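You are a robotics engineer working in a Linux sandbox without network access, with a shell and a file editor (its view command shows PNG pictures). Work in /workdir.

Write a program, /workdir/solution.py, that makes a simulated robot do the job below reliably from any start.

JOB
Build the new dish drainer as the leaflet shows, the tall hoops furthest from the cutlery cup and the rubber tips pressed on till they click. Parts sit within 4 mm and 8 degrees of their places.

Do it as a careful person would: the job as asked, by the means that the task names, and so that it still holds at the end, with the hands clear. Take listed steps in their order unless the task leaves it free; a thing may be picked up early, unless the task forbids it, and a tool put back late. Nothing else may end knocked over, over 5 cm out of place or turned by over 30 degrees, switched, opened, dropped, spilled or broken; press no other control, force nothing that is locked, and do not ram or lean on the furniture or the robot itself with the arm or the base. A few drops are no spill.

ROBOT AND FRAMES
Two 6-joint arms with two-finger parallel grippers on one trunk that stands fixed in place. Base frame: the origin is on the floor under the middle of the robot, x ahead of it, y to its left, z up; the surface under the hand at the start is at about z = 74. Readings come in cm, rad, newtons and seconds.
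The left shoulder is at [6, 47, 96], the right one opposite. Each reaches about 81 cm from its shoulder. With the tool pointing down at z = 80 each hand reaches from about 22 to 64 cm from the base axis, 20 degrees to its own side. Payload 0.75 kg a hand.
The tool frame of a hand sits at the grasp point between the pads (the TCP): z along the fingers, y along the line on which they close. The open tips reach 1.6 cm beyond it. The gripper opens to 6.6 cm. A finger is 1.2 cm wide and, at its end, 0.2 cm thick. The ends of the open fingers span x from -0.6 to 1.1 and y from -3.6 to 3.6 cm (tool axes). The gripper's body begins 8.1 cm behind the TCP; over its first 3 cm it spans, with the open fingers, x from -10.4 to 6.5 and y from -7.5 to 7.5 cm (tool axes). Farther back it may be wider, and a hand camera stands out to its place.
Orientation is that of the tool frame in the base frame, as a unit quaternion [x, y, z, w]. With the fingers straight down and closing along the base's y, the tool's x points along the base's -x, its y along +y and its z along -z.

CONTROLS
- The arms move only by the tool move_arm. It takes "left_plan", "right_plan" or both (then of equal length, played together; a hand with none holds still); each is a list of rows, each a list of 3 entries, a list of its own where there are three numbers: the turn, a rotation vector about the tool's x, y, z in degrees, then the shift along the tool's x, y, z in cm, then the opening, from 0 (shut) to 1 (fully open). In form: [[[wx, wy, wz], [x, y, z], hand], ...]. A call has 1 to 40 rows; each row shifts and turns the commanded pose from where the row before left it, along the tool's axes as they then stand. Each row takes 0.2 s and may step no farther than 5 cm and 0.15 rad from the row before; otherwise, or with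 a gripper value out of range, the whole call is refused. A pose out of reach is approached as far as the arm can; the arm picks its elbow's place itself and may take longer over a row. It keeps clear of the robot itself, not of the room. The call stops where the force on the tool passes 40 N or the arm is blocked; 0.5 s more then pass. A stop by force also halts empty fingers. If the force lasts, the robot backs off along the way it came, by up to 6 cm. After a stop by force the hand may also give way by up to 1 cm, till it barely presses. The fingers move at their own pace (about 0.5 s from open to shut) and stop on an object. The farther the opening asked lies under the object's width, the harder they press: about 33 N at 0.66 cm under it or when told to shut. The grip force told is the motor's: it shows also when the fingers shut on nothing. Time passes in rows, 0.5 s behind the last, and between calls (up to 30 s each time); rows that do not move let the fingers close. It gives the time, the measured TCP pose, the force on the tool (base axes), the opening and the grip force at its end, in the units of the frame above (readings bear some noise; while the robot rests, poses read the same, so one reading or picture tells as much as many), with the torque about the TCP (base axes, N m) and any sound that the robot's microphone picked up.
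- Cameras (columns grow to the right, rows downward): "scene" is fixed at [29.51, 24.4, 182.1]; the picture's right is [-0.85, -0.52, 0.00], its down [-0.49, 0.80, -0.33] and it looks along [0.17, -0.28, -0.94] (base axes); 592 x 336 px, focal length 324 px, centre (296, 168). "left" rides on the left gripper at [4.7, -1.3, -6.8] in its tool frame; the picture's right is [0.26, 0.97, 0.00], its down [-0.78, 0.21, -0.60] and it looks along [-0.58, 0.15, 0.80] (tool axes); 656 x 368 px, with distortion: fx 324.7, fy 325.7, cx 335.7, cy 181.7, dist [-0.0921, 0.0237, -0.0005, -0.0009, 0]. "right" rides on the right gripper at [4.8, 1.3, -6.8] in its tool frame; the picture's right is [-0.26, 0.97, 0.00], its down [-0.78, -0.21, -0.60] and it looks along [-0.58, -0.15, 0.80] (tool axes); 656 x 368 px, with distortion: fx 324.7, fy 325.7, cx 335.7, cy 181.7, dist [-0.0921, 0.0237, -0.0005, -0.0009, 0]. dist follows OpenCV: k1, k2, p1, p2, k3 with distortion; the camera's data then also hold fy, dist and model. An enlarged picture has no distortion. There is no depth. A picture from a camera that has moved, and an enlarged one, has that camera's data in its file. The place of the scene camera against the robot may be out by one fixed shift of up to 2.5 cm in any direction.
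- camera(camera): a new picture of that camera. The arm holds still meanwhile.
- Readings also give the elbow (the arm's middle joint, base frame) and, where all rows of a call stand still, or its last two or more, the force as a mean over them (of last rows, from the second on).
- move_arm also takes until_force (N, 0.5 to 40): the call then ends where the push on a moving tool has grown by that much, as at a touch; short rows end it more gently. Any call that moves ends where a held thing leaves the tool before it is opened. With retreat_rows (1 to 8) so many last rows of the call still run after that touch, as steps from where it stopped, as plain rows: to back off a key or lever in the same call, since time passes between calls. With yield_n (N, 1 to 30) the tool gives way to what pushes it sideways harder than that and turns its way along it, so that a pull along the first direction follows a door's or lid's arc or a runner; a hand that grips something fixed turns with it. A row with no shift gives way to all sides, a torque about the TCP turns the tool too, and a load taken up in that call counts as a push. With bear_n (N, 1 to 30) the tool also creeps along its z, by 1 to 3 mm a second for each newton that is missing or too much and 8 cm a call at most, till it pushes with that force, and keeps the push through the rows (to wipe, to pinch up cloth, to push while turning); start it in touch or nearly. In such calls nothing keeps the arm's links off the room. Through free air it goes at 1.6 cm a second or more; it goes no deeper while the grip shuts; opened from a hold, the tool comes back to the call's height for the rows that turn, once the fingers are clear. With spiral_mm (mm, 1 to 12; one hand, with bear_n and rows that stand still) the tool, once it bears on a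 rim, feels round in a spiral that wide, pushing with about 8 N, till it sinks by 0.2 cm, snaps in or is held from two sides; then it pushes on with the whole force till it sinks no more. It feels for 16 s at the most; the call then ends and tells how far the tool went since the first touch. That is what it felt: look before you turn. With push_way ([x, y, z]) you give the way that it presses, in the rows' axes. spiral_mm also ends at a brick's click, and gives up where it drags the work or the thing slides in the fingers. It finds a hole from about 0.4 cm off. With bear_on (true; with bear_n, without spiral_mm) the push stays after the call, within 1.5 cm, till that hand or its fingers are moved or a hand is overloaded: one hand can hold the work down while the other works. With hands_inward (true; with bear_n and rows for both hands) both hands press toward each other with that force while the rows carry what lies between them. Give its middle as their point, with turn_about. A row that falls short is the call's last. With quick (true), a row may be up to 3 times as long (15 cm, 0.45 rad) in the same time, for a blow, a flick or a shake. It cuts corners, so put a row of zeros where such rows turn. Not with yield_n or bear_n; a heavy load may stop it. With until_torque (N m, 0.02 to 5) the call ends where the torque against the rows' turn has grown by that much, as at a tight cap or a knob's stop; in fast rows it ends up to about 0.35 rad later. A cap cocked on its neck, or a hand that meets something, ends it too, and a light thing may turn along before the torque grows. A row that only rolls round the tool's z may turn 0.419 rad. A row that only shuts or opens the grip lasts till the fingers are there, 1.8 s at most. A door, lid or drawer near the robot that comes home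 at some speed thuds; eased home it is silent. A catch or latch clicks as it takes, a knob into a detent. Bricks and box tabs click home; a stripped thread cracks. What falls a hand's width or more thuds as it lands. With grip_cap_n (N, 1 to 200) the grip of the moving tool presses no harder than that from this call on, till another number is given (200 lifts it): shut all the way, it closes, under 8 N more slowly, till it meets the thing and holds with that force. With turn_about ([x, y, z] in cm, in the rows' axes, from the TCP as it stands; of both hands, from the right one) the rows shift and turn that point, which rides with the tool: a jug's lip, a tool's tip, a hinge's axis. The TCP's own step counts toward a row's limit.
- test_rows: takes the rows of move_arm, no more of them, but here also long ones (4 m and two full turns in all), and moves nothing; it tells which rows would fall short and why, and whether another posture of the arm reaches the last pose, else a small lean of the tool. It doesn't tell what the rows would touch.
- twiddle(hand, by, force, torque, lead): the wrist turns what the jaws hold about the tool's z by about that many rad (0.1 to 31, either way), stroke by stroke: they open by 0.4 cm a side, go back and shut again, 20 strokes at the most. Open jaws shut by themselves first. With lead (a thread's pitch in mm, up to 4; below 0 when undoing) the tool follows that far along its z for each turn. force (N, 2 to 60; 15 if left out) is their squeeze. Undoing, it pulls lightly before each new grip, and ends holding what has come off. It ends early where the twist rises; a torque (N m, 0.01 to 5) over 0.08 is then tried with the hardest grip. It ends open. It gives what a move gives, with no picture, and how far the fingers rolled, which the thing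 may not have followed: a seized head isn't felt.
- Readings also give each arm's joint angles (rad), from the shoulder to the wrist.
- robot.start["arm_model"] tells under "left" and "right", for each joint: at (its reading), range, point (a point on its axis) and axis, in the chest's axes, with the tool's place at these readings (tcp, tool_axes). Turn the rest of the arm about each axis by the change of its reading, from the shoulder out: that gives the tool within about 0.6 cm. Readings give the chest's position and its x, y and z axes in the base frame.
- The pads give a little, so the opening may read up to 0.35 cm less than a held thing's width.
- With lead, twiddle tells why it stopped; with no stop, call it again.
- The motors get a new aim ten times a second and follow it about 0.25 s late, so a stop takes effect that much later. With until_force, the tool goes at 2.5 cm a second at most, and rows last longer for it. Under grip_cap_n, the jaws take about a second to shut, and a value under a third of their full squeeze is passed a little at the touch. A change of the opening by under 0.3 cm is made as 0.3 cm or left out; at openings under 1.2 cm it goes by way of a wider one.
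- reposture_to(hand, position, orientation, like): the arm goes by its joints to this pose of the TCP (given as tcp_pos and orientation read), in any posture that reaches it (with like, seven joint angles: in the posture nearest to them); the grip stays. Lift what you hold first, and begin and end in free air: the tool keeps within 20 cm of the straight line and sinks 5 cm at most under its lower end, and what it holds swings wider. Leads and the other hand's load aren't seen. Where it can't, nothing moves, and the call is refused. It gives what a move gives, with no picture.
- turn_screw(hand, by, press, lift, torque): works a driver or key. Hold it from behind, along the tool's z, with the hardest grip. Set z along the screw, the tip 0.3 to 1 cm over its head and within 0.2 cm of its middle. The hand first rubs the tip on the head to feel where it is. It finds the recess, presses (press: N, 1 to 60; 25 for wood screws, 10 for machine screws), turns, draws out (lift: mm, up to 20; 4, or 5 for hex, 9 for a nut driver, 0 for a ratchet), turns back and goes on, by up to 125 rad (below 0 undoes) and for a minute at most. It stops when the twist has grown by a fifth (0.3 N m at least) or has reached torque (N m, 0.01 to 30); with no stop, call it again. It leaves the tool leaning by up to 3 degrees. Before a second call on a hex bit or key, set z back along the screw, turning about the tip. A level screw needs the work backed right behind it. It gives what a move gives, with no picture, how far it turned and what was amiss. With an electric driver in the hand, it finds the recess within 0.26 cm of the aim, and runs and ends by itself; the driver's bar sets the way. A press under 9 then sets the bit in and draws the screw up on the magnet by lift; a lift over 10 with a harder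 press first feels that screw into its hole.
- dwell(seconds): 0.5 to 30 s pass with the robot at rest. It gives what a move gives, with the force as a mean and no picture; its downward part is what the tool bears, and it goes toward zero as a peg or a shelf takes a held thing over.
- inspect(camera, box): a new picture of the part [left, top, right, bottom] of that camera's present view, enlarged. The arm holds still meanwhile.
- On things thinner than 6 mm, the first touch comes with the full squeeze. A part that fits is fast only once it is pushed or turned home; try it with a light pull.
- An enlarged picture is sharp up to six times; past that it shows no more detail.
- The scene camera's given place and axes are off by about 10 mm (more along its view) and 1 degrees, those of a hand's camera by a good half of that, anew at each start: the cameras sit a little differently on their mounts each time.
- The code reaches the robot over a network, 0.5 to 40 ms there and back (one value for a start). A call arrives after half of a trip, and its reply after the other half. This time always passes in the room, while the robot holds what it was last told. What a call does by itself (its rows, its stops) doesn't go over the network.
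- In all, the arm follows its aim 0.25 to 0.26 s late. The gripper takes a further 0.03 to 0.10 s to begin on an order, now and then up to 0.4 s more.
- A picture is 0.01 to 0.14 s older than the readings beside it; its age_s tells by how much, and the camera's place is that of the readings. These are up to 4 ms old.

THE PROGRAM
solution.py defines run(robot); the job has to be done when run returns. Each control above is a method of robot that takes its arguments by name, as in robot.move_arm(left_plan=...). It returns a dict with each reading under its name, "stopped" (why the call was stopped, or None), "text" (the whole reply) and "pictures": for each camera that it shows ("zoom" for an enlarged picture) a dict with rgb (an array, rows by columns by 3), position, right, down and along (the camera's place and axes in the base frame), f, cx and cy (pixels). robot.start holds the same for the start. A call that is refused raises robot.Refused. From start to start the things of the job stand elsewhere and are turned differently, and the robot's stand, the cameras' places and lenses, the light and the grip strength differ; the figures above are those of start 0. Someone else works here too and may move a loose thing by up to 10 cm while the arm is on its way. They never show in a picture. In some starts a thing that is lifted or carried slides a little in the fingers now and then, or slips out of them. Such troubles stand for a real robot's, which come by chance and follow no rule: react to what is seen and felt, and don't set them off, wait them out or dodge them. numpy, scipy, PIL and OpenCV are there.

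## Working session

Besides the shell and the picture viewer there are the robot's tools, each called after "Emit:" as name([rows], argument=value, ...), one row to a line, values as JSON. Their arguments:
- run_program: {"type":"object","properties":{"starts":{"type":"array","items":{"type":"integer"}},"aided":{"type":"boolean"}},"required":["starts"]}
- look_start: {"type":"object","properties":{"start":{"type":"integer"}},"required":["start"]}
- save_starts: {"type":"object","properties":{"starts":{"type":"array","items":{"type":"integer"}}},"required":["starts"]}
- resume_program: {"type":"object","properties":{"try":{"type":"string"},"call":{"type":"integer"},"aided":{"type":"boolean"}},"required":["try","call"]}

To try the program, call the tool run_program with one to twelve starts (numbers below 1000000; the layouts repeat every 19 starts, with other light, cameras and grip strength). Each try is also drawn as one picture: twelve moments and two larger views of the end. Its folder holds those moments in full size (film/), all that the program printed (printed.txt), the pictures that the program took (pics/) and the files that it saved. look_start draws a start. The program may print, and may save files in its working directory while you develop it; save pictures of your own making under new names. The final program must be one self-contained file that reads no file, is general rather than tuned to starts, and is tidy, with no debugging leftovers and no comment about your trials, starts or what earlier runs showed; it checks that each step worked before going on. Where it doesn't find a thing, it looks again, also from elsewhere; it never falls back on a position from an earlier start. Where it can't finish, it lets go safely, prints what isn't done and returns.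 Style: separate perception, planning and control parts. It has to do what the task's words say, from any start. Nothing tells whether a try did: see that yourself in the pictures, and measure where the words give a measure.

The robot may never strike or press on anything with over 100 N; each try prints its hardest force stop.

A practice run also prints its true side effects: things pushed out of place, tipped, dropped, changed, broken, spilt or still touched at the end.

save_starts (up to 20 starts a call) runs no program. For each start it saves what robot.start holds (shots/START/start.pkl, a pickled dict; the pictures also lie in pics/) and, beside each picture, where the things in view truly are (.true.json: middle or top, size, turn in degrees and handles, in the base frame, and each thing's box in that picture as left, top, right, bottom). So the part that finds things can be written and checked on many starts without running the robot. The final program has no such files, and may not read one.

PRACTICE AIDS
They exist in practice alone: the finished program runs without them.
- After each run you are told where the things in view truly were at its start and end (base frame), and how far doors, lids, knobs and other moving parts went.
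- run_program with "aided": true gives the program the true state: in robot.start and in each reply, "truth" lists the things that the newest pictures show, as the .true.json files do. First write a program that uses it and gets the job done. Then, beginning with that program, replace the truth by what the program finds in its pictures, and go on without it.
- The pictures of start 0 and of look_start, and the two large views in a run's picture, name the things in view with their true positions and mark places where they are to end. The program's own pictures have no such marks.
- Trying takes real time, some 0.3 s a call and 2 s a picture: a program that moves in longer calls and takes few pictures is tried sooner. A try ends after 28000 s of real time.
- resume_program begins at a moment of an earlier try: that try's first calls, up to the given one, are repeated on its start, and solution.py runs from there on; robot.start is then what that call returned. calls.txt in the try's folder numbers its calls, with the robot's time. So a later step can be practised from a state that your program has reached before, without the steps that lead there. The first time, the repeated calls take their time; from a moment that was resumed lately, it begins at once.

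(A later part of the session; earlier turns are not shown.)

```bash
cd /workdir; python3 lg.py 048 -q | cut -c1-200 | head -150
```

```text
## 048_start122
 cali surv
    @112 PRINT WAY tip [35.00 -34.36 74.40 h4 l0.3] -> [34.97 -34.38 74.52 h4 l0.5] 1.14 1.13 002_way
   
    @115 PRINT WAY tip [34.56 -28.84 74.37 h39 l0.1] -> [34.53 -28.89 74.53 h39 l0.4] 1.14 1.14 004_way
   
    @119 PRINT WAY tip [35.44 -39.83 74.42 h122 l0.1] -> [35.42 -39.83 74.50 h122 l0.2] 1.14 1.14 006_way
    0.00/0.0 0.00/0.0 0.00/0.0 0.00/0.0 0.00/0.0 0.00/0.0 0.00/0.0 0.00/0.0 0.00/0.0 0.00/0.0
10 post: pickR inseR
    @133 PRINT Looking again, as injected drop.
    reco find surv
    @151 find post 1 of 1 [64.62 0.41 74.90 h20 l90.4] 009_find 009_find
   
    @159 PRINT WAY post [64.62 0.41 74.90 h20 l90.4] -> [68.87 -10.86 74.25 h6 l90.4] 0.62 0.72 011_way
    pickR inseR 0.05 b4 0.08/0.1
11 post: pickR handL
    @224 !! move_arm None heard: thud
   
    @226 PRINT Looking again, as injected drop.
    reco find surv
    @244 find post 1 of 1 [62.53 -14.62 74.42 h-151 l88.9] 019_find 019_find
   
    @248 PRINT WAY post [62.53 -14.62 74.42 h-151 l88.9] -> [67.92 -24.36 74.87 h-151 l90.8] 1.35 1.36 021_way
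   
    @248 PRINT Looking again, as no way was found to bring the post to its place.
    reco
    @256 PRINT Looking again, as no way was found to bring the post to its place.
    reco
    @264 PRINT Looking again, as no way was found to bring the post to its place.
    reco
    @269 PRINT Looking again, as no way was found to bring the post to its place.
    reco
    @277 PRINT Looking again, as no way was found to bring the post to its place.
    reco
    @281 PRINT Looking again, as no way was found to bring the post to its place.
    reco
    @289 PRINT Looking again, as no way was found to bring the post to its place.
    reco
    @297 PRINT Looking again, as no way was found to bring the post to its place.
    reco
    @306 PRINT Looking again, as no way was found to bring the post to its place.
    reco
    @312 PRINT Looking again, as no way was found to bring the post to its place.
    reco
    @317 PRINT Looking again, as no way was found to bring the post to its place.
    reco
    @326 PRINT Looking again, as no way was found to bring the post to its place.
    reco
    @334 PRINT Looking again, as no way was found to bring the post to its place.
    reco
    @338 PRINT Looking again, as no way was found to bring the post to its place.
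    reco
    @346 PRINT Looking again, as no way was found to bring the post to its place.
    reco
    @350 PRINT Looking again, as no way was found to bring the post to its place.
    reco
    @358 PRINT Looking again, as no way was found to bring the post to its place.
    reco
    @364 PRINT Looking again, as no way was found to bring the post to its place.
    reco
    @372 PRINT gave up the post would not go in
   
 374  921  END real 671 cpu 212 mb 383
## 048_start127
 cali surv
    @103 PRINT WAY tip [32.58 -33.43 74.35 h-9 l0.2] -> [32.54 -33.38 74.30 h-9 l0.2] 1.14 1.14 002_way
   
    @106 PRINT WAY tip [32.94 -27.93 74.37 h40 l0.1] -> [32.95 -27.87 74.33 h40 l0.2] 1.14 1.14 004_way
   
    @110 PRINT WAY tip [33.32 -22.44 74.38 h174 l0.2] -> [33.33 -22.41 74.35 h174 l0.2] 1.14 1.14 006_way
    0.00/0.0 0.00/0.0 0.00/0.0 0.00/0.0 0.00/0.0 0.00/0.0
6 low hoop: pickL inseL
    @122 !! move_arm None heard: thud
   
    @124 PRINT Looking again, as injected drop.
    reco find surv
    @144 find low hoop 0 of 1 009_find 009_find
   
    @156 find low hoop 0 of 1 010_find 010_find
   
    @168 find low hoop 0 of 1 011_find 011_find
   
    @181 find low hoop 0 of 1 012_find 012_find
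   
    @193 find low hoop 1 of 1 [63.08 30.46 75.06 h-12 l86.2] 013_find 013_find
    pickL inseL 0.07 0.04/0.3
7 low hoop: pickL
    @259 PRINT Looking again, as injected drop.
    reco find surv
    @279 find low hoop 1 of 1 [37.51 39.70 74.48 h-180 l0.5] 021_find 021_find
    pickL inseL 0.04 0.07/0.3
    @342 PRINT built
   
 345  675  END real 420 cpu 97 mb 384
## 048_start129
 cali surv
    @108 PRINT WAY tip [45.79 -27.92 74.28 h-68 l0.1] -> [45.79 -27.98 74.27 h-68 l0.2] 1.14 1.14 002_way
   
    @111 PRINT WAY tip [46.37 -22.46 74.27 h65 l0.1] -> [46.38 -22.48 74.22 h65 l0.3] 1.14 1.14 004_way
   
    @115 PRINT WAY tip [45.22 -33.42 74.34 h116 l0.2] -> [45.21 -33.46 74.34 h116 l0.5] 1.14 1.14 006_way
    0.00/0.0 0.00/0.0 0.00/0.0 0.00/0.0 0.00/0.0 0.00/0.0 0.00/0.0 0.00/0.0 0.00/0.0 0.00/0.0
10 post: drawR b3 pickR
    @149 PRINT Looking again, as injected drop.
    reco inseR
    @176 PRINT Looking again, as the right hand has lost what it held.
    reco find surv
    @196 find post 0 of 1 013_find 013_find
   
    @208 find post 0 of 1 014_find 014_find
   
    @221 find post 1 of 1 [67.26 21.32 74.11 h-86 l87.4] 015_find 015_find
   
    @230 PRINT WAY post [67.26 21.32 74.11 h-86 l87.4] -> [55.78 20.70 75.13 h-87 l91.4] 0.72 0.67 017_way
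    pickR inseR 0.03 b4 b7
    @272 PRINT Looking again, as the post did not go in.
    reco inseR
    @287 PRINT Looking again, as the right arm cannot go straight there.
    reco handL handR inseR 0.09 0.20/0.3
12 post:
    @436 PRINT Looking again, as no way was found to bring the post to its place.
    reco
    @445 PRINT Looking again, as no way was found to bring the post to its place.
    reco
    @453 PRINT Looking again, as no way was found to bring the post to its place.
    reco
    @461 PRINT Looking again, as no way was found to bring the post to its place.
    reco
    @469 PRINT Looking again, as no way was found to bring the post to its place.
    reco
    @477 PRINT Looking again, as no way was found to bring the post to its place.
    reco
    @485 PRINT Looking again, as no way was found to bring the post to its place.
    reco
    @492 PRINT Looking again, as no way was found to bring the post to its place.
    reco pickL
    @513 PRINT Looking again, as the fingers did not close on the post.
    reco
    @524 PRINT Looking again, as no way was found to bring the post to its place.
    reco
    @531 PRINT Looking again, as no way was found to bring the post to its place.
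    reco
    @538 PRINT Looking again, as no way was found to bring the post to its place.
    reco
    @546 PRINT Looking again, as no way was found to bring the post to its place.
    reco
    @554 PRINT Looking again, as no way was found to bring the post to its place.
    reco
    @562 PRINT Looking again, as no way was found to bring the post to its place.
    recoException ignored on flushing sys.stdout:
BrokenPipeError: [Errno 32] Broken pipe
```

```bash
cd /workdir; wc -l src/*.py
```

```text
    38 src/00_head.py
   102 src/10_geometry.py
    81 src/15_body.py
    78 src/20_kit.py
    42 src/25_robot_shape.py
    91 src/30_kinematics.py
   127 src/40_view.py
   205 src/42_calib.py
   177 src/44_fit.py
   126 src/46_search.py
   168 src/50_world.py
    66 src/52_sights.py
   160 src/54_grasps.py
   170 src/56_plan.py
   153 src/70_arm.py
    66 src/72_mover.py
   214 src/74_inspector.py
   241 src/76_handler.py
   226 src/90_job.py
  2531 total
```

```bash
cd /workdir; python3 lg.py 048 -q | cut -c1-170 | grep -v '^\s*$' | grep -v 'no way was found' | grep -v '^    reco$' | awk '/## 048_start132/{f=1} f' | head -130
```

```text
## 048_start132
 cali surv
    @110 PRINT WAY tip [27.85 -23.82 74.38 h-134 l0.4] -> [27.88 -23.81 74.45 h-134 l0.4] 1.14 1.14 002_way
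    @113 PRINT WAY tip [27.86 -29.33 74.38 h-146 l0.2] -> [27.87 -29.34 74.48 h-146 l0.2] 1.14 1.14 004_way
    @118 PRINT WAY tip [27.85 -34.81 74.48 h-15 l0.2] -> [27.85 -34.84 74.43 h-15 l0.4] 1.14 1.14 006_way
    0.00/0.0 0.00/0.0 0.00/0.0 0.00/0.0 0.00/0.0 0.00/0.0 0.00/0.0 0.00/0.0 0.00/0.0 0.00/0.0
11 post: pickR inseR
    @182 PRINT Looking again, as injected drop.
    reco find surv
    @201 find post 1 of 1 [54.44 -29.15 75.13 h51 l89.8] 014_find 014_find
    @205 PRINT WAY post [54.44 -29.15 75.13 h51 l89.8] -> [54.48 -29.19 75.20 h56 l90.1] 1.71 1.44 016_way
    pickR
    @213 PRINT Looking again, as the fingers did not get round the post.
    reco pickR
    @226 PRINT Looking again, as the fingers did not get round the post.
    reco pickR
    @238 PRINT Looking again, as the fingers did not get round the post.
    reco pickR
    @252 PRINT Looking again, as the fingers did not get round the post.
    reco pickR
    @267 PRINT Looking again, as the fingers did not get round the post.
    reco pickR
    @280 PRINT Looking again, as the fingers did not get round the post.
    reco pickR
    @297 PRINT Looking again, as the fingers did not get round the post.
    reco pickR
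    @315 PRINT Looking again, as the fingers did not get round the post.
    reco pickR
    @328 PRINT Looking again, as the fingers did not get round the post.
    reco pickR
    @340 PRINT Looking again, as the fingers did not get round the post.
    reco pickR
    @357 PRINT Looking again, as the fingers did not get round the post.
    reco pickR
    @374 PRINT Looking again, as the fingers did not get round the post.
    reco pickR
    @393 PRINT Looking again, as the fingers did not get round the post.
    reco pickR
    @408 PRINT Looking again, as the fingers did not get round the post.
    reco pickR
    @421 PRINT Looking again, as the fingers did not get round the post.
    reco pickR
    @433 PRINT Looking again, as the fingers did not get round the post.
    reco pickR
    @445 PRINT Looking again, as the fingers did not get round the post.
    reco pickR
    @459 PRINT Looking again, as the fingers did not get round the post.
    @464 PRINT gave up the post would not go in
 466  868  END real 497 cpu 72 mb 383
## 048_start133
 cali surv
    @114 PRINT WAY tip [33.76 -39.09 74.34 h-146 l0.2] -> [33.75 -39.11 74.46 h-146 l0.2] 1.14 1.14 002_way
    @117 PRINT WAY tip [33.82 -44.59 74.38 h27 l0.1] -> [33.81 -44.60 74.44 h27 l0.3] 1.14 1.08 004_way
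    @121 PRINT WAY tip [33.76 -33.61 74.36 h-4 l0.2] -> [33.76 -33.61 74.32 h-4 l0.1] 1.14 1.14 006_way
    0.00/0.0 0.00/0.0 0.00/0.0 0.00/0.0 0.00/0.0 0.00/0.0 0.00/0.0 0.00/0.0 0.00/0.0 0.00/0.0
13 tip: pickR inseR
    @303 PRINT Looking again, as injected drop.
    reco find surv
    @321 find tip 1 of 1 [40.30 -29.44 76.08 h-119 l88.4] 024_find 024_find
    @325 PRINT WAY tip [40.30 -29.44 76.08 h-119 l88.4] -> [41.49 -28.02 76.18 h-122 l92.3] 0.80 1.09 026_way
    pickR
    @331 PRINT Looking again, as the fingers did not get round the tip.
    reco pickR
    @345 !! move_arm stopped in row 6 (right hand): the force on the tool passed its limit at 40 N (the readings are from after the stop); the commanded pose is now the m
    @345 PRINT Looking again, as the right arm was stopped: stopped in row 6 (right hand): the force on the tool passed its limit at 40 N (the readings are from after the
    reco pickR
    @361 PRINT Looking again, as the fingers did not get round the tip.
    reco pickR (glance q0.57 033)
    @383 PRINT Looking again, as the fingers did not get round the tip.
    reco pickR
    @398 !! move_arm stopped in row 7 (right hand): the force on the tool passed its limit at 40 N (the readings are from after the stop); the commanded pose is now the m
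    @398 PRINT Looking again, as the right arm was stopped: stopped in row 7 (right hand): the force on the tool passed its limit at 40 N (the readings are from after the
    reco (q0.50 037) pickR
    @416 PRINT Looking again, as the fingers did not get round the tip.
    reco pickR
    @435 !! move_arm stopped in row 6 (right hand): the force on the tool passed its limit at 40 N (the readings are from after the stop); the commanded pose is now the m
    @435 PRINT Looking again, as the right arm was stopped: stopped in row 6 (right hand): the force on the tool passed its limit at 40 N (the readings are from after the
    reco pickR (glance q0.59 042)
    @465 !! move_arm stopped in row 6 (right hand): the force on the tool passed its limit at 40 N (the readings are from after the stop); the commanded pose is now the m
    @465 PRINT Looking again, as the right arm was stopped: stopped in row 6 (right hand): the force on the tool passed its limit at 40 N (the readings are from after the
    reco (q0.54 044) pickR (glance q0.60 045)
    @495 !! move_arm stopped in row 6 (right hand): the force on the tool passed its limit at 41 N (the readings are from after the stop); the commanded pose is now the m
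    @495 PRINT Looking again, as the right arm was stopped: stopped in row 6 (right hand): the force on the tool passed its limit at 41 N (the readings are from after the
    reco pickR
    @511 !! move_arm stopped in row 7 (right hand): the force on the tool passed its limit at 40 N (the readings are from after the stop); the commanded pose is now the m
    @511 PRINT Looking again, as the right arm was stopped: stopped in row 7 (right hand): the force on the tool passed its limit at 40 N (the readings are from after the
    reco pickR
    @530 !! move_arm stopped in row 6 (right hand): the force on the tool passed its limit at 40 N (the readings are from after the stop); the commanded pose is now the m
    @530 PRINT Looking again, as the right arm was stopped: stopped in row 6 (right hand): the force on the tool passed its limit at 40 N (the readings are from after the
    reco pickR (glance q0.62 052)
    @560 PRINT Looking again, as the fingers did not get round the tip.
    reco pickR
    @579 PRINT Looking again, as the fingers did not get round the tip.
    reco pickR
    @597 PRINT Looking again, as the fingers did not get round the tip.
    reco pickR
    @615 PRINT Looking again, as the fingers did not get round the tip.
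    reco pickR
    @632 !! move_arm stopped in row 6 (right hand): the force on the tool passed its limit at 43 N (the readings are from after the stop); the commanded pose is now the m
    @632 PRINT Looking again, as the right arm was stopped: stopped in row 6 (right hand): the force on the tool passed its limit at 43 N (the readings are from after the
    reco pickR
    @651 PRINT Looking again, as the fingers did not get round the tip.
    reco pickR
    @667 PRINT gave up the tip would not go in
    put_
 674 1250  END real 652 cpu 105 mb 383
## 048_start137
 cali surv
    @109 PRINT WAY tip [33.64 -23.83 74.41 h-23 l0.2] -> [33.58 -23.84 74.33 h-23 l0.5] 1.14 1.13 002_way
    @113 PRINT WAY tip [33.63 -34.86 74.34 h-163 l0.2] -> [33.65 -34.90 74.44 h-163 l0.4] 1.14 1.14 004_way
    @117 PRINT WAY tip [33.64 -29.33 74.39 h17 l0.1] -> [33.62 -29.38 74.40 h17 l0.3] 1.14 1.02 006_way
    0.00/0.0 0.00/0.0 0.00/0.0 0.00/0.0 0.00/0.0 0.00/0.0 0.00/0.0 0.00/0.0 0.00/0.0 0.00/0.0
12 post: pickR inseR
    @251 PRINT Looking again, as injected drop.
    reco find surv
    @272 find post 1 of 1 [57.90 -9.20 76.03 h155 l81.6] 020_find 020_find
    @276 PRINT WAY post [57.90 -9.20 76.03 h155 l81.6] -> [57.83 -9.22 76.06 h154 l82.1] 1.81 1.58 022_way
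    pickR inseR 0.01 b4 0.09/0.2
13 tip: pickR inseR
    @336 PRINT Looking again, as injected drop.
    reco find surv
    @355 find tip 1 of 1 [39.06 -12.82 76.36 h-9 l89.3] 030_find 030_find
    @359 PRINT WAY tip [39.06 -12.82 76.36 h-9 l89.3] -> [39.05 -12.78 76.42 h0 l91.0] 1.14 0.71 032_way
    pickR set_R pickL inseL 0.03 b6 CLICK b10 0.09/0.2 0.05/1.6
14 tip: pickR set_R
    @454 PRINT Looking again, as injected drop.
    reco find surv
    @482 find tip 1 of 1 [38.59 -22.38 74.86 h-74 l2.2] 043_find 043_find
    @487 PRINT WAY tip [38.59 -22.38 74.86 h-74 l2.2] -> [38.57 -22.38 74.80 h-74 l1.3] 1.14 1.14 045_way
    pickR set_R pickL inseL 0.01 b6 CLICK b10 0.08/0.2 0.06/0.8
```

```bash
cd /workdir; cat src/74_inspector.py
```

```text
# ======================================================================================
# Control: looking
# ======================================================================================
def resting(part):
    """The subject for a part that no hand holds."""
    frame, turn = part.pose, 0.04 if part.kind.turns == 2 else 1e-3
    hidden = part.kind.depth + 0.1 if part.placed and part.kind is not TIP else holder_height(part.kind)
    capped = part.kind is POST and any(other.carrier is part for other in part.world.parts)
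    return Subject(part.body, frame, frame, (0.04, 0.04, turn, 0.15, 0.15, 1e-3 if capped else 0.3),
                   0 if fallen(frame) else frame[2, 3] + hidden)


class Inspector:
    """Moves the hands' cameras to good places and brings the world up to date from what they show."""

    GOOD, FAIR = 0.65, 0.4

    def __init__(self, world, mover):
        self.world, self.mover, self.sights = world, mover, Sights(world)

    def _snap(self, arm, subject=None):
        if subject:
            reach = subject.body.box + np.sign(subject.body.box - subject.body.middle)
            view = arm.camera.zoom(apply(subject.guess, reach), arm.q)
        else:
            view = arm.camera.whole()
        view.blockers = self.world.robot_in_view(arm, view.q)
        return view

    def _free(self, arm):
        self.mover.withdraw(arm)
        arm.set_jaws(FULL_OPENING)

    def _visit(self, arm, ranked):
        """Goes to the best of these postures to which there is a way. Gives what is known after a look from there."""
        return next((known for q, known in ranked[:5] if self.mover.travel(arm, q)), None)

    def _sight_deck(self, calibration, arm, count):
        """Takes pictures till the arm has so many sightings of the deck. Tells whether they all fit together."""
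        world = self.world
        for attempt in range(45):
            if calibration.count(arm.hand) >= count or calibration.misfits >= 3:
                break
            found = bool(calibration.sightings) and attempt % 8 < 7
            middle = calibration.deck[:3, 3] if found else np.array([46, 0, world.table])
            steepest, scatter = (1.0, 6) if found else (0.6, 3 + attempt / 2)
            postures = self.sights.around(arm, middle + [-2, 0, 2], (21, 35), steepest, 10, scatter)
            with contextlib.suppress(Trouble):
                if self._visit(arm, [(q, True) for q in itertools.islice(postures, 5)]):
                    if calibration.add(arm.camera.whole(), middle):
                        world.table, world.deck = calibration.table, calibration.deck
        self.mover.park(arm)
        return calibration.misfits < 3 and calibration.count(arm.hand) >= count / 2

    def calibrate(self):
        """Finds the deck, and fits both arms and their cameras to pictures of it. Begins anew if it is moved meanwhile."""
        world, earliest = self.world, []
        for _ in range(4):
            calibration = Calibration({hand: arm.camera for hand, arm in world.arms.items()})
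            done = all(self._sight_deck(calibration, world.arms[hand], count)
                       for hand, count in [("left", 10), ("right", 16), ("left", 16)])
            earliest = earliest if len(earliest) > 2 else calibration.sightings[:3]
            if done:
                world.leaflet = calibration.deck_as_seen(earliest)
                return
        raise Trouble("the deck was not found")

    def seek(self, arms, low, high, count=6):
        """A search over this box, made of new pictures from these arms, or None if they cannot look there."""
        points = np.array(list(itertools.product(*np.linspace(0.9 * low + 0.1 * high, 0.1 * low + 0.9 * high, 5).T)))
        known, views = np.zeros((len(points), 3, 3)), []
        for arm in arms:
            self._free(arm)
            for _ in range(count // len(arms)):
                after = self._visit(arm, self.sights.for_region(arm, points, known))
                if after is not None:
                    known = after
                    views.append(self._snap(arm))
        return Search(views, low, high, self.world.table) if len(views) > 1 else None

    def _fit(self, views, subject):
        fit = Fit(views, subject)
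        if fit.quality > self.GOOD:
            return fit
        wide = Fit(views, subject._replace(spread=np.multiply(subject.spread, 3.5)))
        return max(fit, Fit(views, subject._replace(guess=wide.pose)), key=lambda fit: fit.quality)

    def measure(self, arm, subject, without, steepest=1.3, fewest=2, others=(), holder=None):
        """The fit of a subject to new pictures from this arm and to the other views, or None if it does not show.
        If the subject rides on a holder, the fit is as if that had stayed where it is now."""
        still = holder and holder.tool
        self._free(arm)
        things, views, fit = self.world.things(without), [], None
        known = np.diag(1 / np.square(subject.spread))
        while len(views) < fewest + 2:
            known = self._visit(arm, self.sights.for_subject(arm, subject, things, known, steepest, not views))
            if known is None:
                break
            views.append(covered(self._snap(arm, subject), things))
            if holder:
                views[-1].pose = still @ inverse(holder.tool) @ views[-1].pose
            if len(views) >= fewest:
                fit = self._fit([*others, *views], subject)
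                if fit.quality < self.GOOD and len(views) > fewest:
                    latest = self._fit([*others, *views[-fewest:]], subject)
                    fit = latest if latest.quality > fit.quality + 0.2 else fit
                if fit.quality > self.GOOD and fit.doubt < 0.07:
                    break
        return fit if fit and fit.quality > self.FAIR else None

    def held(self, part, most_doubt):
        """Measures a held part with the other hand's camera; a tip is small enough to show in the holder's own, too.
        Tells whether it showed clearly enough."""
        arm, tool = part.holder, part.holder.tool
        subject = Subject(part.body, part.pose, backed(tool, -0.5), (0.05, 0.08, 0.04, 0.3, 0.15, 0.3), 0)
        own = [covered(self._snap(arm, subject), self.world.things([part]))] if part.kind is TIP else []
        fit = self.measure(arm.partner, subject, [part], others=own, holder=arm)
        if clear := bool(fit) and fit.doubt < most_doubt:
            part.relative = inverse(tool) @ fit.pose
        return clear

    def in_hand(self, part):
        """Measures how a part sits in the fingers. Where it shows badly, it is held out for that and brought back."""
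        arm, there = part.holder, part.holder.tool
        if not self.held(part, 0.12):
            self.mover.park(arm.partner)
            self.mover.withdraw(arm)
            self._visit(arm, [(q, True) for q in self.sights.held_out(arm)])
            if not self.held(part, np.inf):
                raise Lost(part)
            self.mover.bring(arm, there)

    def at_rest(self, arm, part):
        """Measures a part that no hand holds."""
        if not (fit := self.measure(arm, resting(part), [part])):
            raise Lost(part)
        part.pose = fit.pose
        return fit

    def which_way_round(self, arm, part):
        """Looks closely at a post or a tip that may have tumbled, since from afar its two ends are much alike."""
        fit = self.at_rest(arm, part)
        part.pose = fit.pose @ pose(rot_x(np.pi), 0.96 * part.body.high[2] * Z)
        reverse = self._fit(fit.views, resting(part))
        part.pose = (reverse if reverse.quality > fit.quality + (0 if fallen(fit.pose) else 0.1) else fit).pose

    def near_hand(self, part):
        """Searches all round the fingers for a part that has swung in them. Tells whether it is there."""
        arm, reach = part.holder, part.body.size + 1
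        search = self.seek([arm.partner], arm.tool[:3, 3] - reach, arm.tool[:3, 3] + reach, 4)
        for frame in search.find(part.kind, 1, self.world.things([part]), upright=False) if search else []:
            if part.body.clearance(frame, apply(arm.tool, np.outer([-1, 0, 1], Z)), 9) < 1:
                part.pose = frame
                return True
        return False

    def glance(self, arm, part):
        """Tells whether a part shows, from where the hand stands, as it should, and then corrects its pose a little."""
        subject = resting(part)._replace(pivot=backed(arm.tool, -STAND_OFF), spread=(0.02, 0.02, 0.03, 0.15, 0.2, 0.06))
        fit = Fit([covered(self._snap(arm), self.world.things([part]))], subject)
        if fit.quality > self.GOOD:
            part.pose = fit.pose
        return fit.quality > self.GOOD

    def overview(self, parts):
        """Looks over the deck, and gives those of these parts that do not show clearly where they should be."""
        world, unclear = self.world, []
        corners = apply(world.deck, block((-17, -12, 1), (17, 12, 13)))
        views = []
        for arm in world.arms.values():
            search = self.seek([arm], corners.min(axis=0), corners.max(axis=0), 3)
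            views += search.views if search else []
            self.mover.park(arm)
        for part in parts:
            fit = Fit([covered(view, world.things([part])) for view in views], resting(part)) if views else None
            if fit and fit.quality > self.GOOD and fit.doubt < 0.12:
                part.pose = fit.pose
            else:
                unclear.append(part)
        return unclear

    def _sockets(self, arm, fewest):
        """The deck's pose by the holes of its sockets, or None if they are not near their places."""
        deck = self.world.deck
        fit = self.measure(arm, Subject(HOLES, deck, deck, (1e-4, 1e-4, 0.008, 0.15, 0.15, 0.03), 0), [DECK], 0.8, fewest)
        return stay_pose([*fit.pose[:2, 3], heading(fit.pose)], self.world.table) if fit and fit.quality > 0.5 else None

    def _deck_anew(self, arm):
        """Searches for the deck by its holes and by the wires that stand in them."""
        world = self.world
        wires = [apply(inverse(world.deck) @ part.pose, part.body.core["black"]) for part in world.parts
                 if part.placed and part.kind in (HANDLE, TALL_HOOP, LOW_HOOP)]
        corners = apply(world.deck, block((-22, -17, 0), (22, 17, 13)))
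        surveyed, world.surveyed = world.surveyed, False
        try:
            search = self.seek([arm], corners.min(axis=0), corners.max(axis=0), 4)
        finally:
            world.surveyed = surveyed
        loose = [(part.body, part.pose) for part in world.parts if not part.placed]
        return search.stand(np.vstack([SOCKETS[:, :3], *wires]), world.deck, loose) if search else world.deck

    def deck(self, arm):
        """Checks where the deck stands, and finds it anew if it has been moved. Tells how far it has gone."""
        world, before = self.world, self.world.deck
        for attempt in range(5):
            found = self._sockets(arm, 3 if attempt else 1)
            if found is None:
                world.deck = self._deck_anew(arm)
                continue
            moved = np.linalg.norm(apply(found, HOLES.box) - apply(before, HOLES.box), axis=1).max()
            if moved < 0.15 or attempt:
                world.deck = before if moved < 0.15 else found
                return moved
        raise Trouble("the deck was not found again")
```

```bash
cd /workdir; cat src/76_handler.py
```

```text
# ======================================================================================
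# Control: handling parts
# ======================================================================================
TCP = np.zeros((1, 3))


def cornered(corner, tilt, aside, twist=0.0):
    """Tilts a box down toward this corner of its bottom, shifts it that way, by so much along both of its sides, and twists it."""
    way = np.sign(corner) * (1, 1, 0)
    return pose(rot_z(twist) @ rotation(tilt * cross(Z, way)), corner + aside * way) @ pose(None, -corner)


class Handler:
    """Picks parts up, passes them from hand to hand, sets them down and puts them in their seats."""

    def __init__(self, world, mover, inspector):
        self.world, self.mover, self.inspector = world, mover, inspector

    def _grip(self, arm, part, grasp):
        """Goes in from the stand-off and shuts the jaws on the part."""
        tool = part.pose @ grasp.frame
        arm.glide(backed(tool, STAND_OFF * 0.65), 5)
        arm.settle(backed(tool, STAND_OFF * 0.6), TCP, 0.1)
        arm.glide(tool, 3)
        if np.linalg.norm(arm.miss(tool, TCP)) > 0.7 or arm.settle(tool, TCP, 0.12, tries=3) > 0.3:
            raise Trouble(f"the fingers did not get round the {part.kind.name}")
        if not max(grasp.width - 0.55, 0.08) < arm.grip() < grasp.width + 0.35:
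            arm.set_jaws(grasp.opening)
            raise Trouble(f"the fingers did not close on the {part.kind.name}")

    def _let_go(self, part, seat=None):
        arm, opening = part.holder, part.grasp.opening
        part.pass_to(None, seat=seat)
        arm.bear(arm.q, 0)
        arm.set_jaws(opening)
        arm.glide(backed(arm.tool, STAND_OFF), 4)
        self.mover.withdraw(arm)

    def _approach(self, arm, part, grasp):
        """Takes the open hand to the stand-off before a part."""
        tool = part.pose @ grasp.frame
        ready = backed(tool, STAND_OFF)
        self.mover.withdraw(arm)
        arm.set_jaws(grasp.opening)
        self.mover.bring(arm, Space(self.world, arm, others=[]).way_out(ready, Z, grasp.opening), [ready, tool])
        arm.glide(ready, 8)

    def pick(self, part, hold):
        arm, grasp = hold.arm, hold.grasp
        part.pose = hold.frame
        self._approach(arm, part, grasp)
        if not self.inspector.glance(arm, part):
            self.inspector.at_rest(arm, part)
            self._approach(arm, part, grasp)
        self._grip(arm, part, grasp)
        part.home = part.pose
        part.pass_to(arm, grasp)
        arm.glide(shifted(arm.tool, 2.5 * Z), 4)
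        self.mover.withdraw(arm)
        if fallen(part.home):
            self.mover.disentangle(arm)

    def hand_over(self, part, hold):
        giver, taker, grasp = part.holder, hold.arm, hold.grasp
        self.mover.bring(giver, hold.frame @ inverse(part.relative))
        self.inspector.in_hand(part)
        if hands_apart(part.grasp.moved(inverse(part.relative)), grasp, giver.hand) < 0.3:
            raise Trouble(f"the {part.kind.name} has slid in the fingers")
        tool = part.pose @ grasp.frame
        taker.set_jaws(grasp.opening)
        self.mover.bring(taker, Space(self.world, taker).way_out(tool, -tool[:3, 2], grasp.opening, STAND_OFF))
        self._grip(taker, part, grasp)
        opening = part.grasp.opening
        part.pass_to(taker, grasp)
        giver.set_jaws(opening)
        giver.glide(Space(self.world, giver).way_out(giver.tool, -giver.tool[:3, 2], opening, STAND_OFF), 5)

    def _over(self, part, frame, height):
        """The tool pose that holds the part so high over this pose."""
        return shifted(frame, height * Z) @ inverse(part.relative)

    def _stops(self, part, frame):
        """Tool poses on the way down to this pose of the part, and on the way off without it."""
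        there = self._over(part, frame, 0)
        return [shifted(backed(there, back), rise * Z) for back in (0, STAND_OFF) for rise in (0, 6, 12)]

    def _bring_over(self, part, frame, height):
        arm, low = part.holder, self._over(part, frame, height)
        self.mover.bring(arm, Space(self.world, arm, others=[]).way_out(low, Z, arm.opening), self._stops(part, frame))

    def _check_in_hand(self, part, frame):
        """Measures how the part sits in the fingers, and gives up the way to frame if that has changed much."""
        before = part.relative
        self.inspector.in_hand(part)
        if np.linalg.norm(apply(before, part.body.marks) - apply(part.relative, part.body.marks), axis=1).max() > 1.2:
            raise Trouble(f"the {part.kind.name} has slid in the fingers")
        self.mover.make_room(part.holder, self._stops(part, frame))

    def set_down(self, part, hold):
        arm = part.holder
        self._bring_over(part, hold.frame, 3)
        self._check_in_hand(part, hold.frame)
        arm.glide(self._over(part, hold.frame, 0.6), 5)
        arm.glide(self._over(part, hold.frame, -0.1), 2)
        part.pose = hold.frame
        self._let_go(part)
        self.inspector.at_rest(arm.partner, part)

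    def put_away(self, part):
        """Gets rid of a held part, with no look at how it sits in the fingers."""
        plan = Planner(self.world, part, None).way_down()
        if not plan.way:
            raise Trouble(f"no place was found to lay the {part.kind.name} down")
        self._bring_over(part, plan.second.frame, 3)
        part.holder.glide(self._over(part, plan.second.frame, 0.15), 3)
        self._let_go(part)

    def draw_deck(self, hold, distance):
        """Takes the deck by its ledge and draws it so far toward the robot. It turns a little as it comes."""
        world, arm, ledge = self.world, hold.arm, Part(self.world, LEDGE, hold.frame)
        self._approach(arm, ledge, hold.grasp)
        self._grip(arm, ledge, hold.grasp)
        start, way = arm.tool, -world.deck[:3, 1]
        q = arm.chain.reach(shifted(start, distance * way))
        for force in range(0, 22, 3):
            arm.bear(q, force, way)
            if (arm.tool - start)[:3, 3] @ way > distance - 0.5:
                break
        arm.bear(arm.q, 0)
        shift = (arm.tool - start)[:3, 3] * (1, 1, 0)
        world.deck = shifted(world.deck @ LEDGE_PLACE, shift) @ pose(rot_z(-0.035 * shift @ way)) @ inverse(LEDGE_PLACE)
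        arm.set_jaws(hold.grasp.opening)
        arm.glide(backed(arm.tool, STAND_OFF), 4)
        self.inspector.deck(arm)

    def _goal(self, part, seat):
        """The seat's pose, turned as the part is."""
        return min(self.world.seat_pose(seat) @ turns(part.kind), key=lambda frame: gap(frame, part.pose)[1])

    def _offset(self, part, goal):
        """How far the part's feet are beside their places, and how high over them."""
        offsets = apply(part.pose, part.body.feet) - apply(goal, part.body.feet)
        return np.linalg.norm(offsets[:, :2], axis=1).max(), offsets[:, 2].mean()

    def _line_up(self, part, goal):
        """Comes down in short steps till the part is just over its seat and in line with it."""
        arm, depth = part.holder, part.kind.depth
        for tolerance in (0.07, 0.09, 0.12, 0.15, 0.19, 0.23):
            arm.glide(self._over(part, goal, depth + 1.5), 5)
            for height in (1.1, 0.8, 0.55, 0.35):
                arm.follow([arm.chain.reach(self._over(part, goal, depth + height))], 0.15, learn=0.6)
            if self._offset(part, goal)[0] < tolerance:
                break
        return self._offset(part, goal)[0]

    def _sink(self, part, goal, height, enough):
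        """Lowers a part toward this height. If it is held up above enough, it is pressed straight down so that its seat
        can guide it. Tells whether it got that low."""
        arm = part.holder
        arm.glide(self._over(part, goal, height), 3)
        for force in (4, 7):
            if (reached := self._offset(part, goal)[1]) > enough:
                arm.bear(arm.chain.reach(self._over(part, goal, reached)), force)
        return self._offset(part, goal)[1] < enough

    def _lower(self, part, goal):
        """Lowers a part into its seat as far as it goes freely. Tells whether it is in, and has not swung past it."""
        self._line_up(part, goal)
        start, depth = self._offset(part, goal)[1], part.kind.depth
        stages = [(start - 0.9, start - 0.7)] + [(height, height + 0.8) for height in np.arange(depth - 2.0, 0.5, -2.2)]
        if not all(self._sink(part, goal, *stage) for stage in stages):
            return False
        self._sink(part, goal, -0.35, 0.45)
        part.holder.relax()
        self.inspector.held(part, 0.2)
        self.mover.make_room(part.holder, self._stops(part, goal))
        aside, height = self._offset(part, goal)
        return aside < 0.7 and height < 0.9

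    def _entry(self, part, goal, dip):
        """The corner by which a tub goes in, and its tilt: firmly held, steep, and with room for the hand."""
        arm, space = part.holder, Space(self.world, part.holder, others=[], loaded=False)

        def rating(entry):
            corner, tilt = entry
            q = arm.chain.reach(self._over(part, goal @ cornered(corner, tilt, 0.1), dip))
            way = unit(apply(goal, corner) - goal[:3, 3])
            firmness = way @ (0.3 * (arm.tool - part.pose)[:3, 3] + 0.2 * unit(arm.tool[:3, 3] - arm.chain.shoulder))
            return 4 * min(space.clearance(q, arm.opening), 10 * arm.chain.room(q), 0.3) + firmness + 8 * tilt

        tilts = [tilt for tilt in (0.06, 0.09) if tilt * part.body.high[2] < 0.5]
        return max(itertools.product(part.body.feet, tilts), key=rating)

    def _tip_in(self, part, goal):
        """Brings a tub in by one corner, moves that into the corner of the frame, and presses it there while the tub is
        righted with a wiggle. Tells whether it has gone down."""
        arm, dip = part.holder, part.kind.depth - 0.7
        corner, tilt = self._entry(part, goal, dip)
        self._line_up(part, goal @ cornered(corner, tilt, -0.3))
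        for aside in (-0.3, 0.3):
            arm.glide(self._over(part, goal @ cornered(corner, tilt, aside), dip), 2)
        push = goal[:3, :3] @ [*1.5 * np.sign(corner[:2]), -4]
        for share, twist in [(1, 0), (0.4, 0), (0.3, 0.03), (0.2, -0.03), (0, 0)]:
            arm.glide(self._over(part, goal @ cornered(corner, share * tilt, 0.1, twist), 0), 2.4, push)
        return self._offset(part, goal)[1] < 0.55

    def _press(self, part, goal):
        """Presses a tip harder and harder, bringing it back in line as it drifts, till it clicks. Tells whether it did."""
        arm, snaps, aim = part.holder, part.holder.snaps, goal
        self._line_up(part, goal)
        arm.glide(self._over(part, goal, 0.5), 3)
        for force in (6, 10, 14, 18, 22) if self._offset(part, goal)[1] < 1.3 else ():
            aside, height = self._offset(part, goal)
            if arm.snaps > snaps or aside > 0.6 or force > 10 and height > 0.9:
                break
            aim = shifted(aim, (aside > 0.3) * (goal - part.pose)[:3, 3] * (0.5, 0.5, 0))
            arm.bear(arm.chain.reach(self._over(part, aim, 0)), force)
        if arm.snaps == snaps:
            # The tip may yet click as the hand eases off. It then takes the post along, which has to go down again.
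            arm.glide(self._over(part, goal, 0.9), 2)
            if arm.snaps > snaps:
                arm.glide(self._over(part, goal, 0.1), 2)
        return arm.snaps > snaps

    def insert(self, part, seat, hold):
        arm, observer, height = part.holder, part.holder.partner, part.kind.depth + 2
        self._bring_over(part, hold.frame, height)
        if seat.base:
            self.inspector.at_rest(observer, seat.base.part)
        elif self.inspector.deck(observer) > 1.0:
            raise Trouble("the deck has been moved")
        arm.glide(self._over(part, self._goal(part, seat), height + 3), 8)
        self._check_in_hand(part, self._goal(part, seat))
        goal = self._goal(part, seat)
        put_in = self._press if part.kind is TIP else self._tip_in if part.body.hollow else self._lower
        if not put_in(part, shifted(goal, 0.12 * (part.mishaps > 1) * rot_z(2.4 * part.mishaps) @ X)):
            arm.glide(shifted(arm.tool, (height - self._offset(part, goal)[1]) * Z), 4)
            raise Trouble(f"the {part.kind.name} did not go in")
        part.pose, seat.part = goal, part
        self._let_go(part, seat)
        self.inspector.at_rest(observer, part)
```

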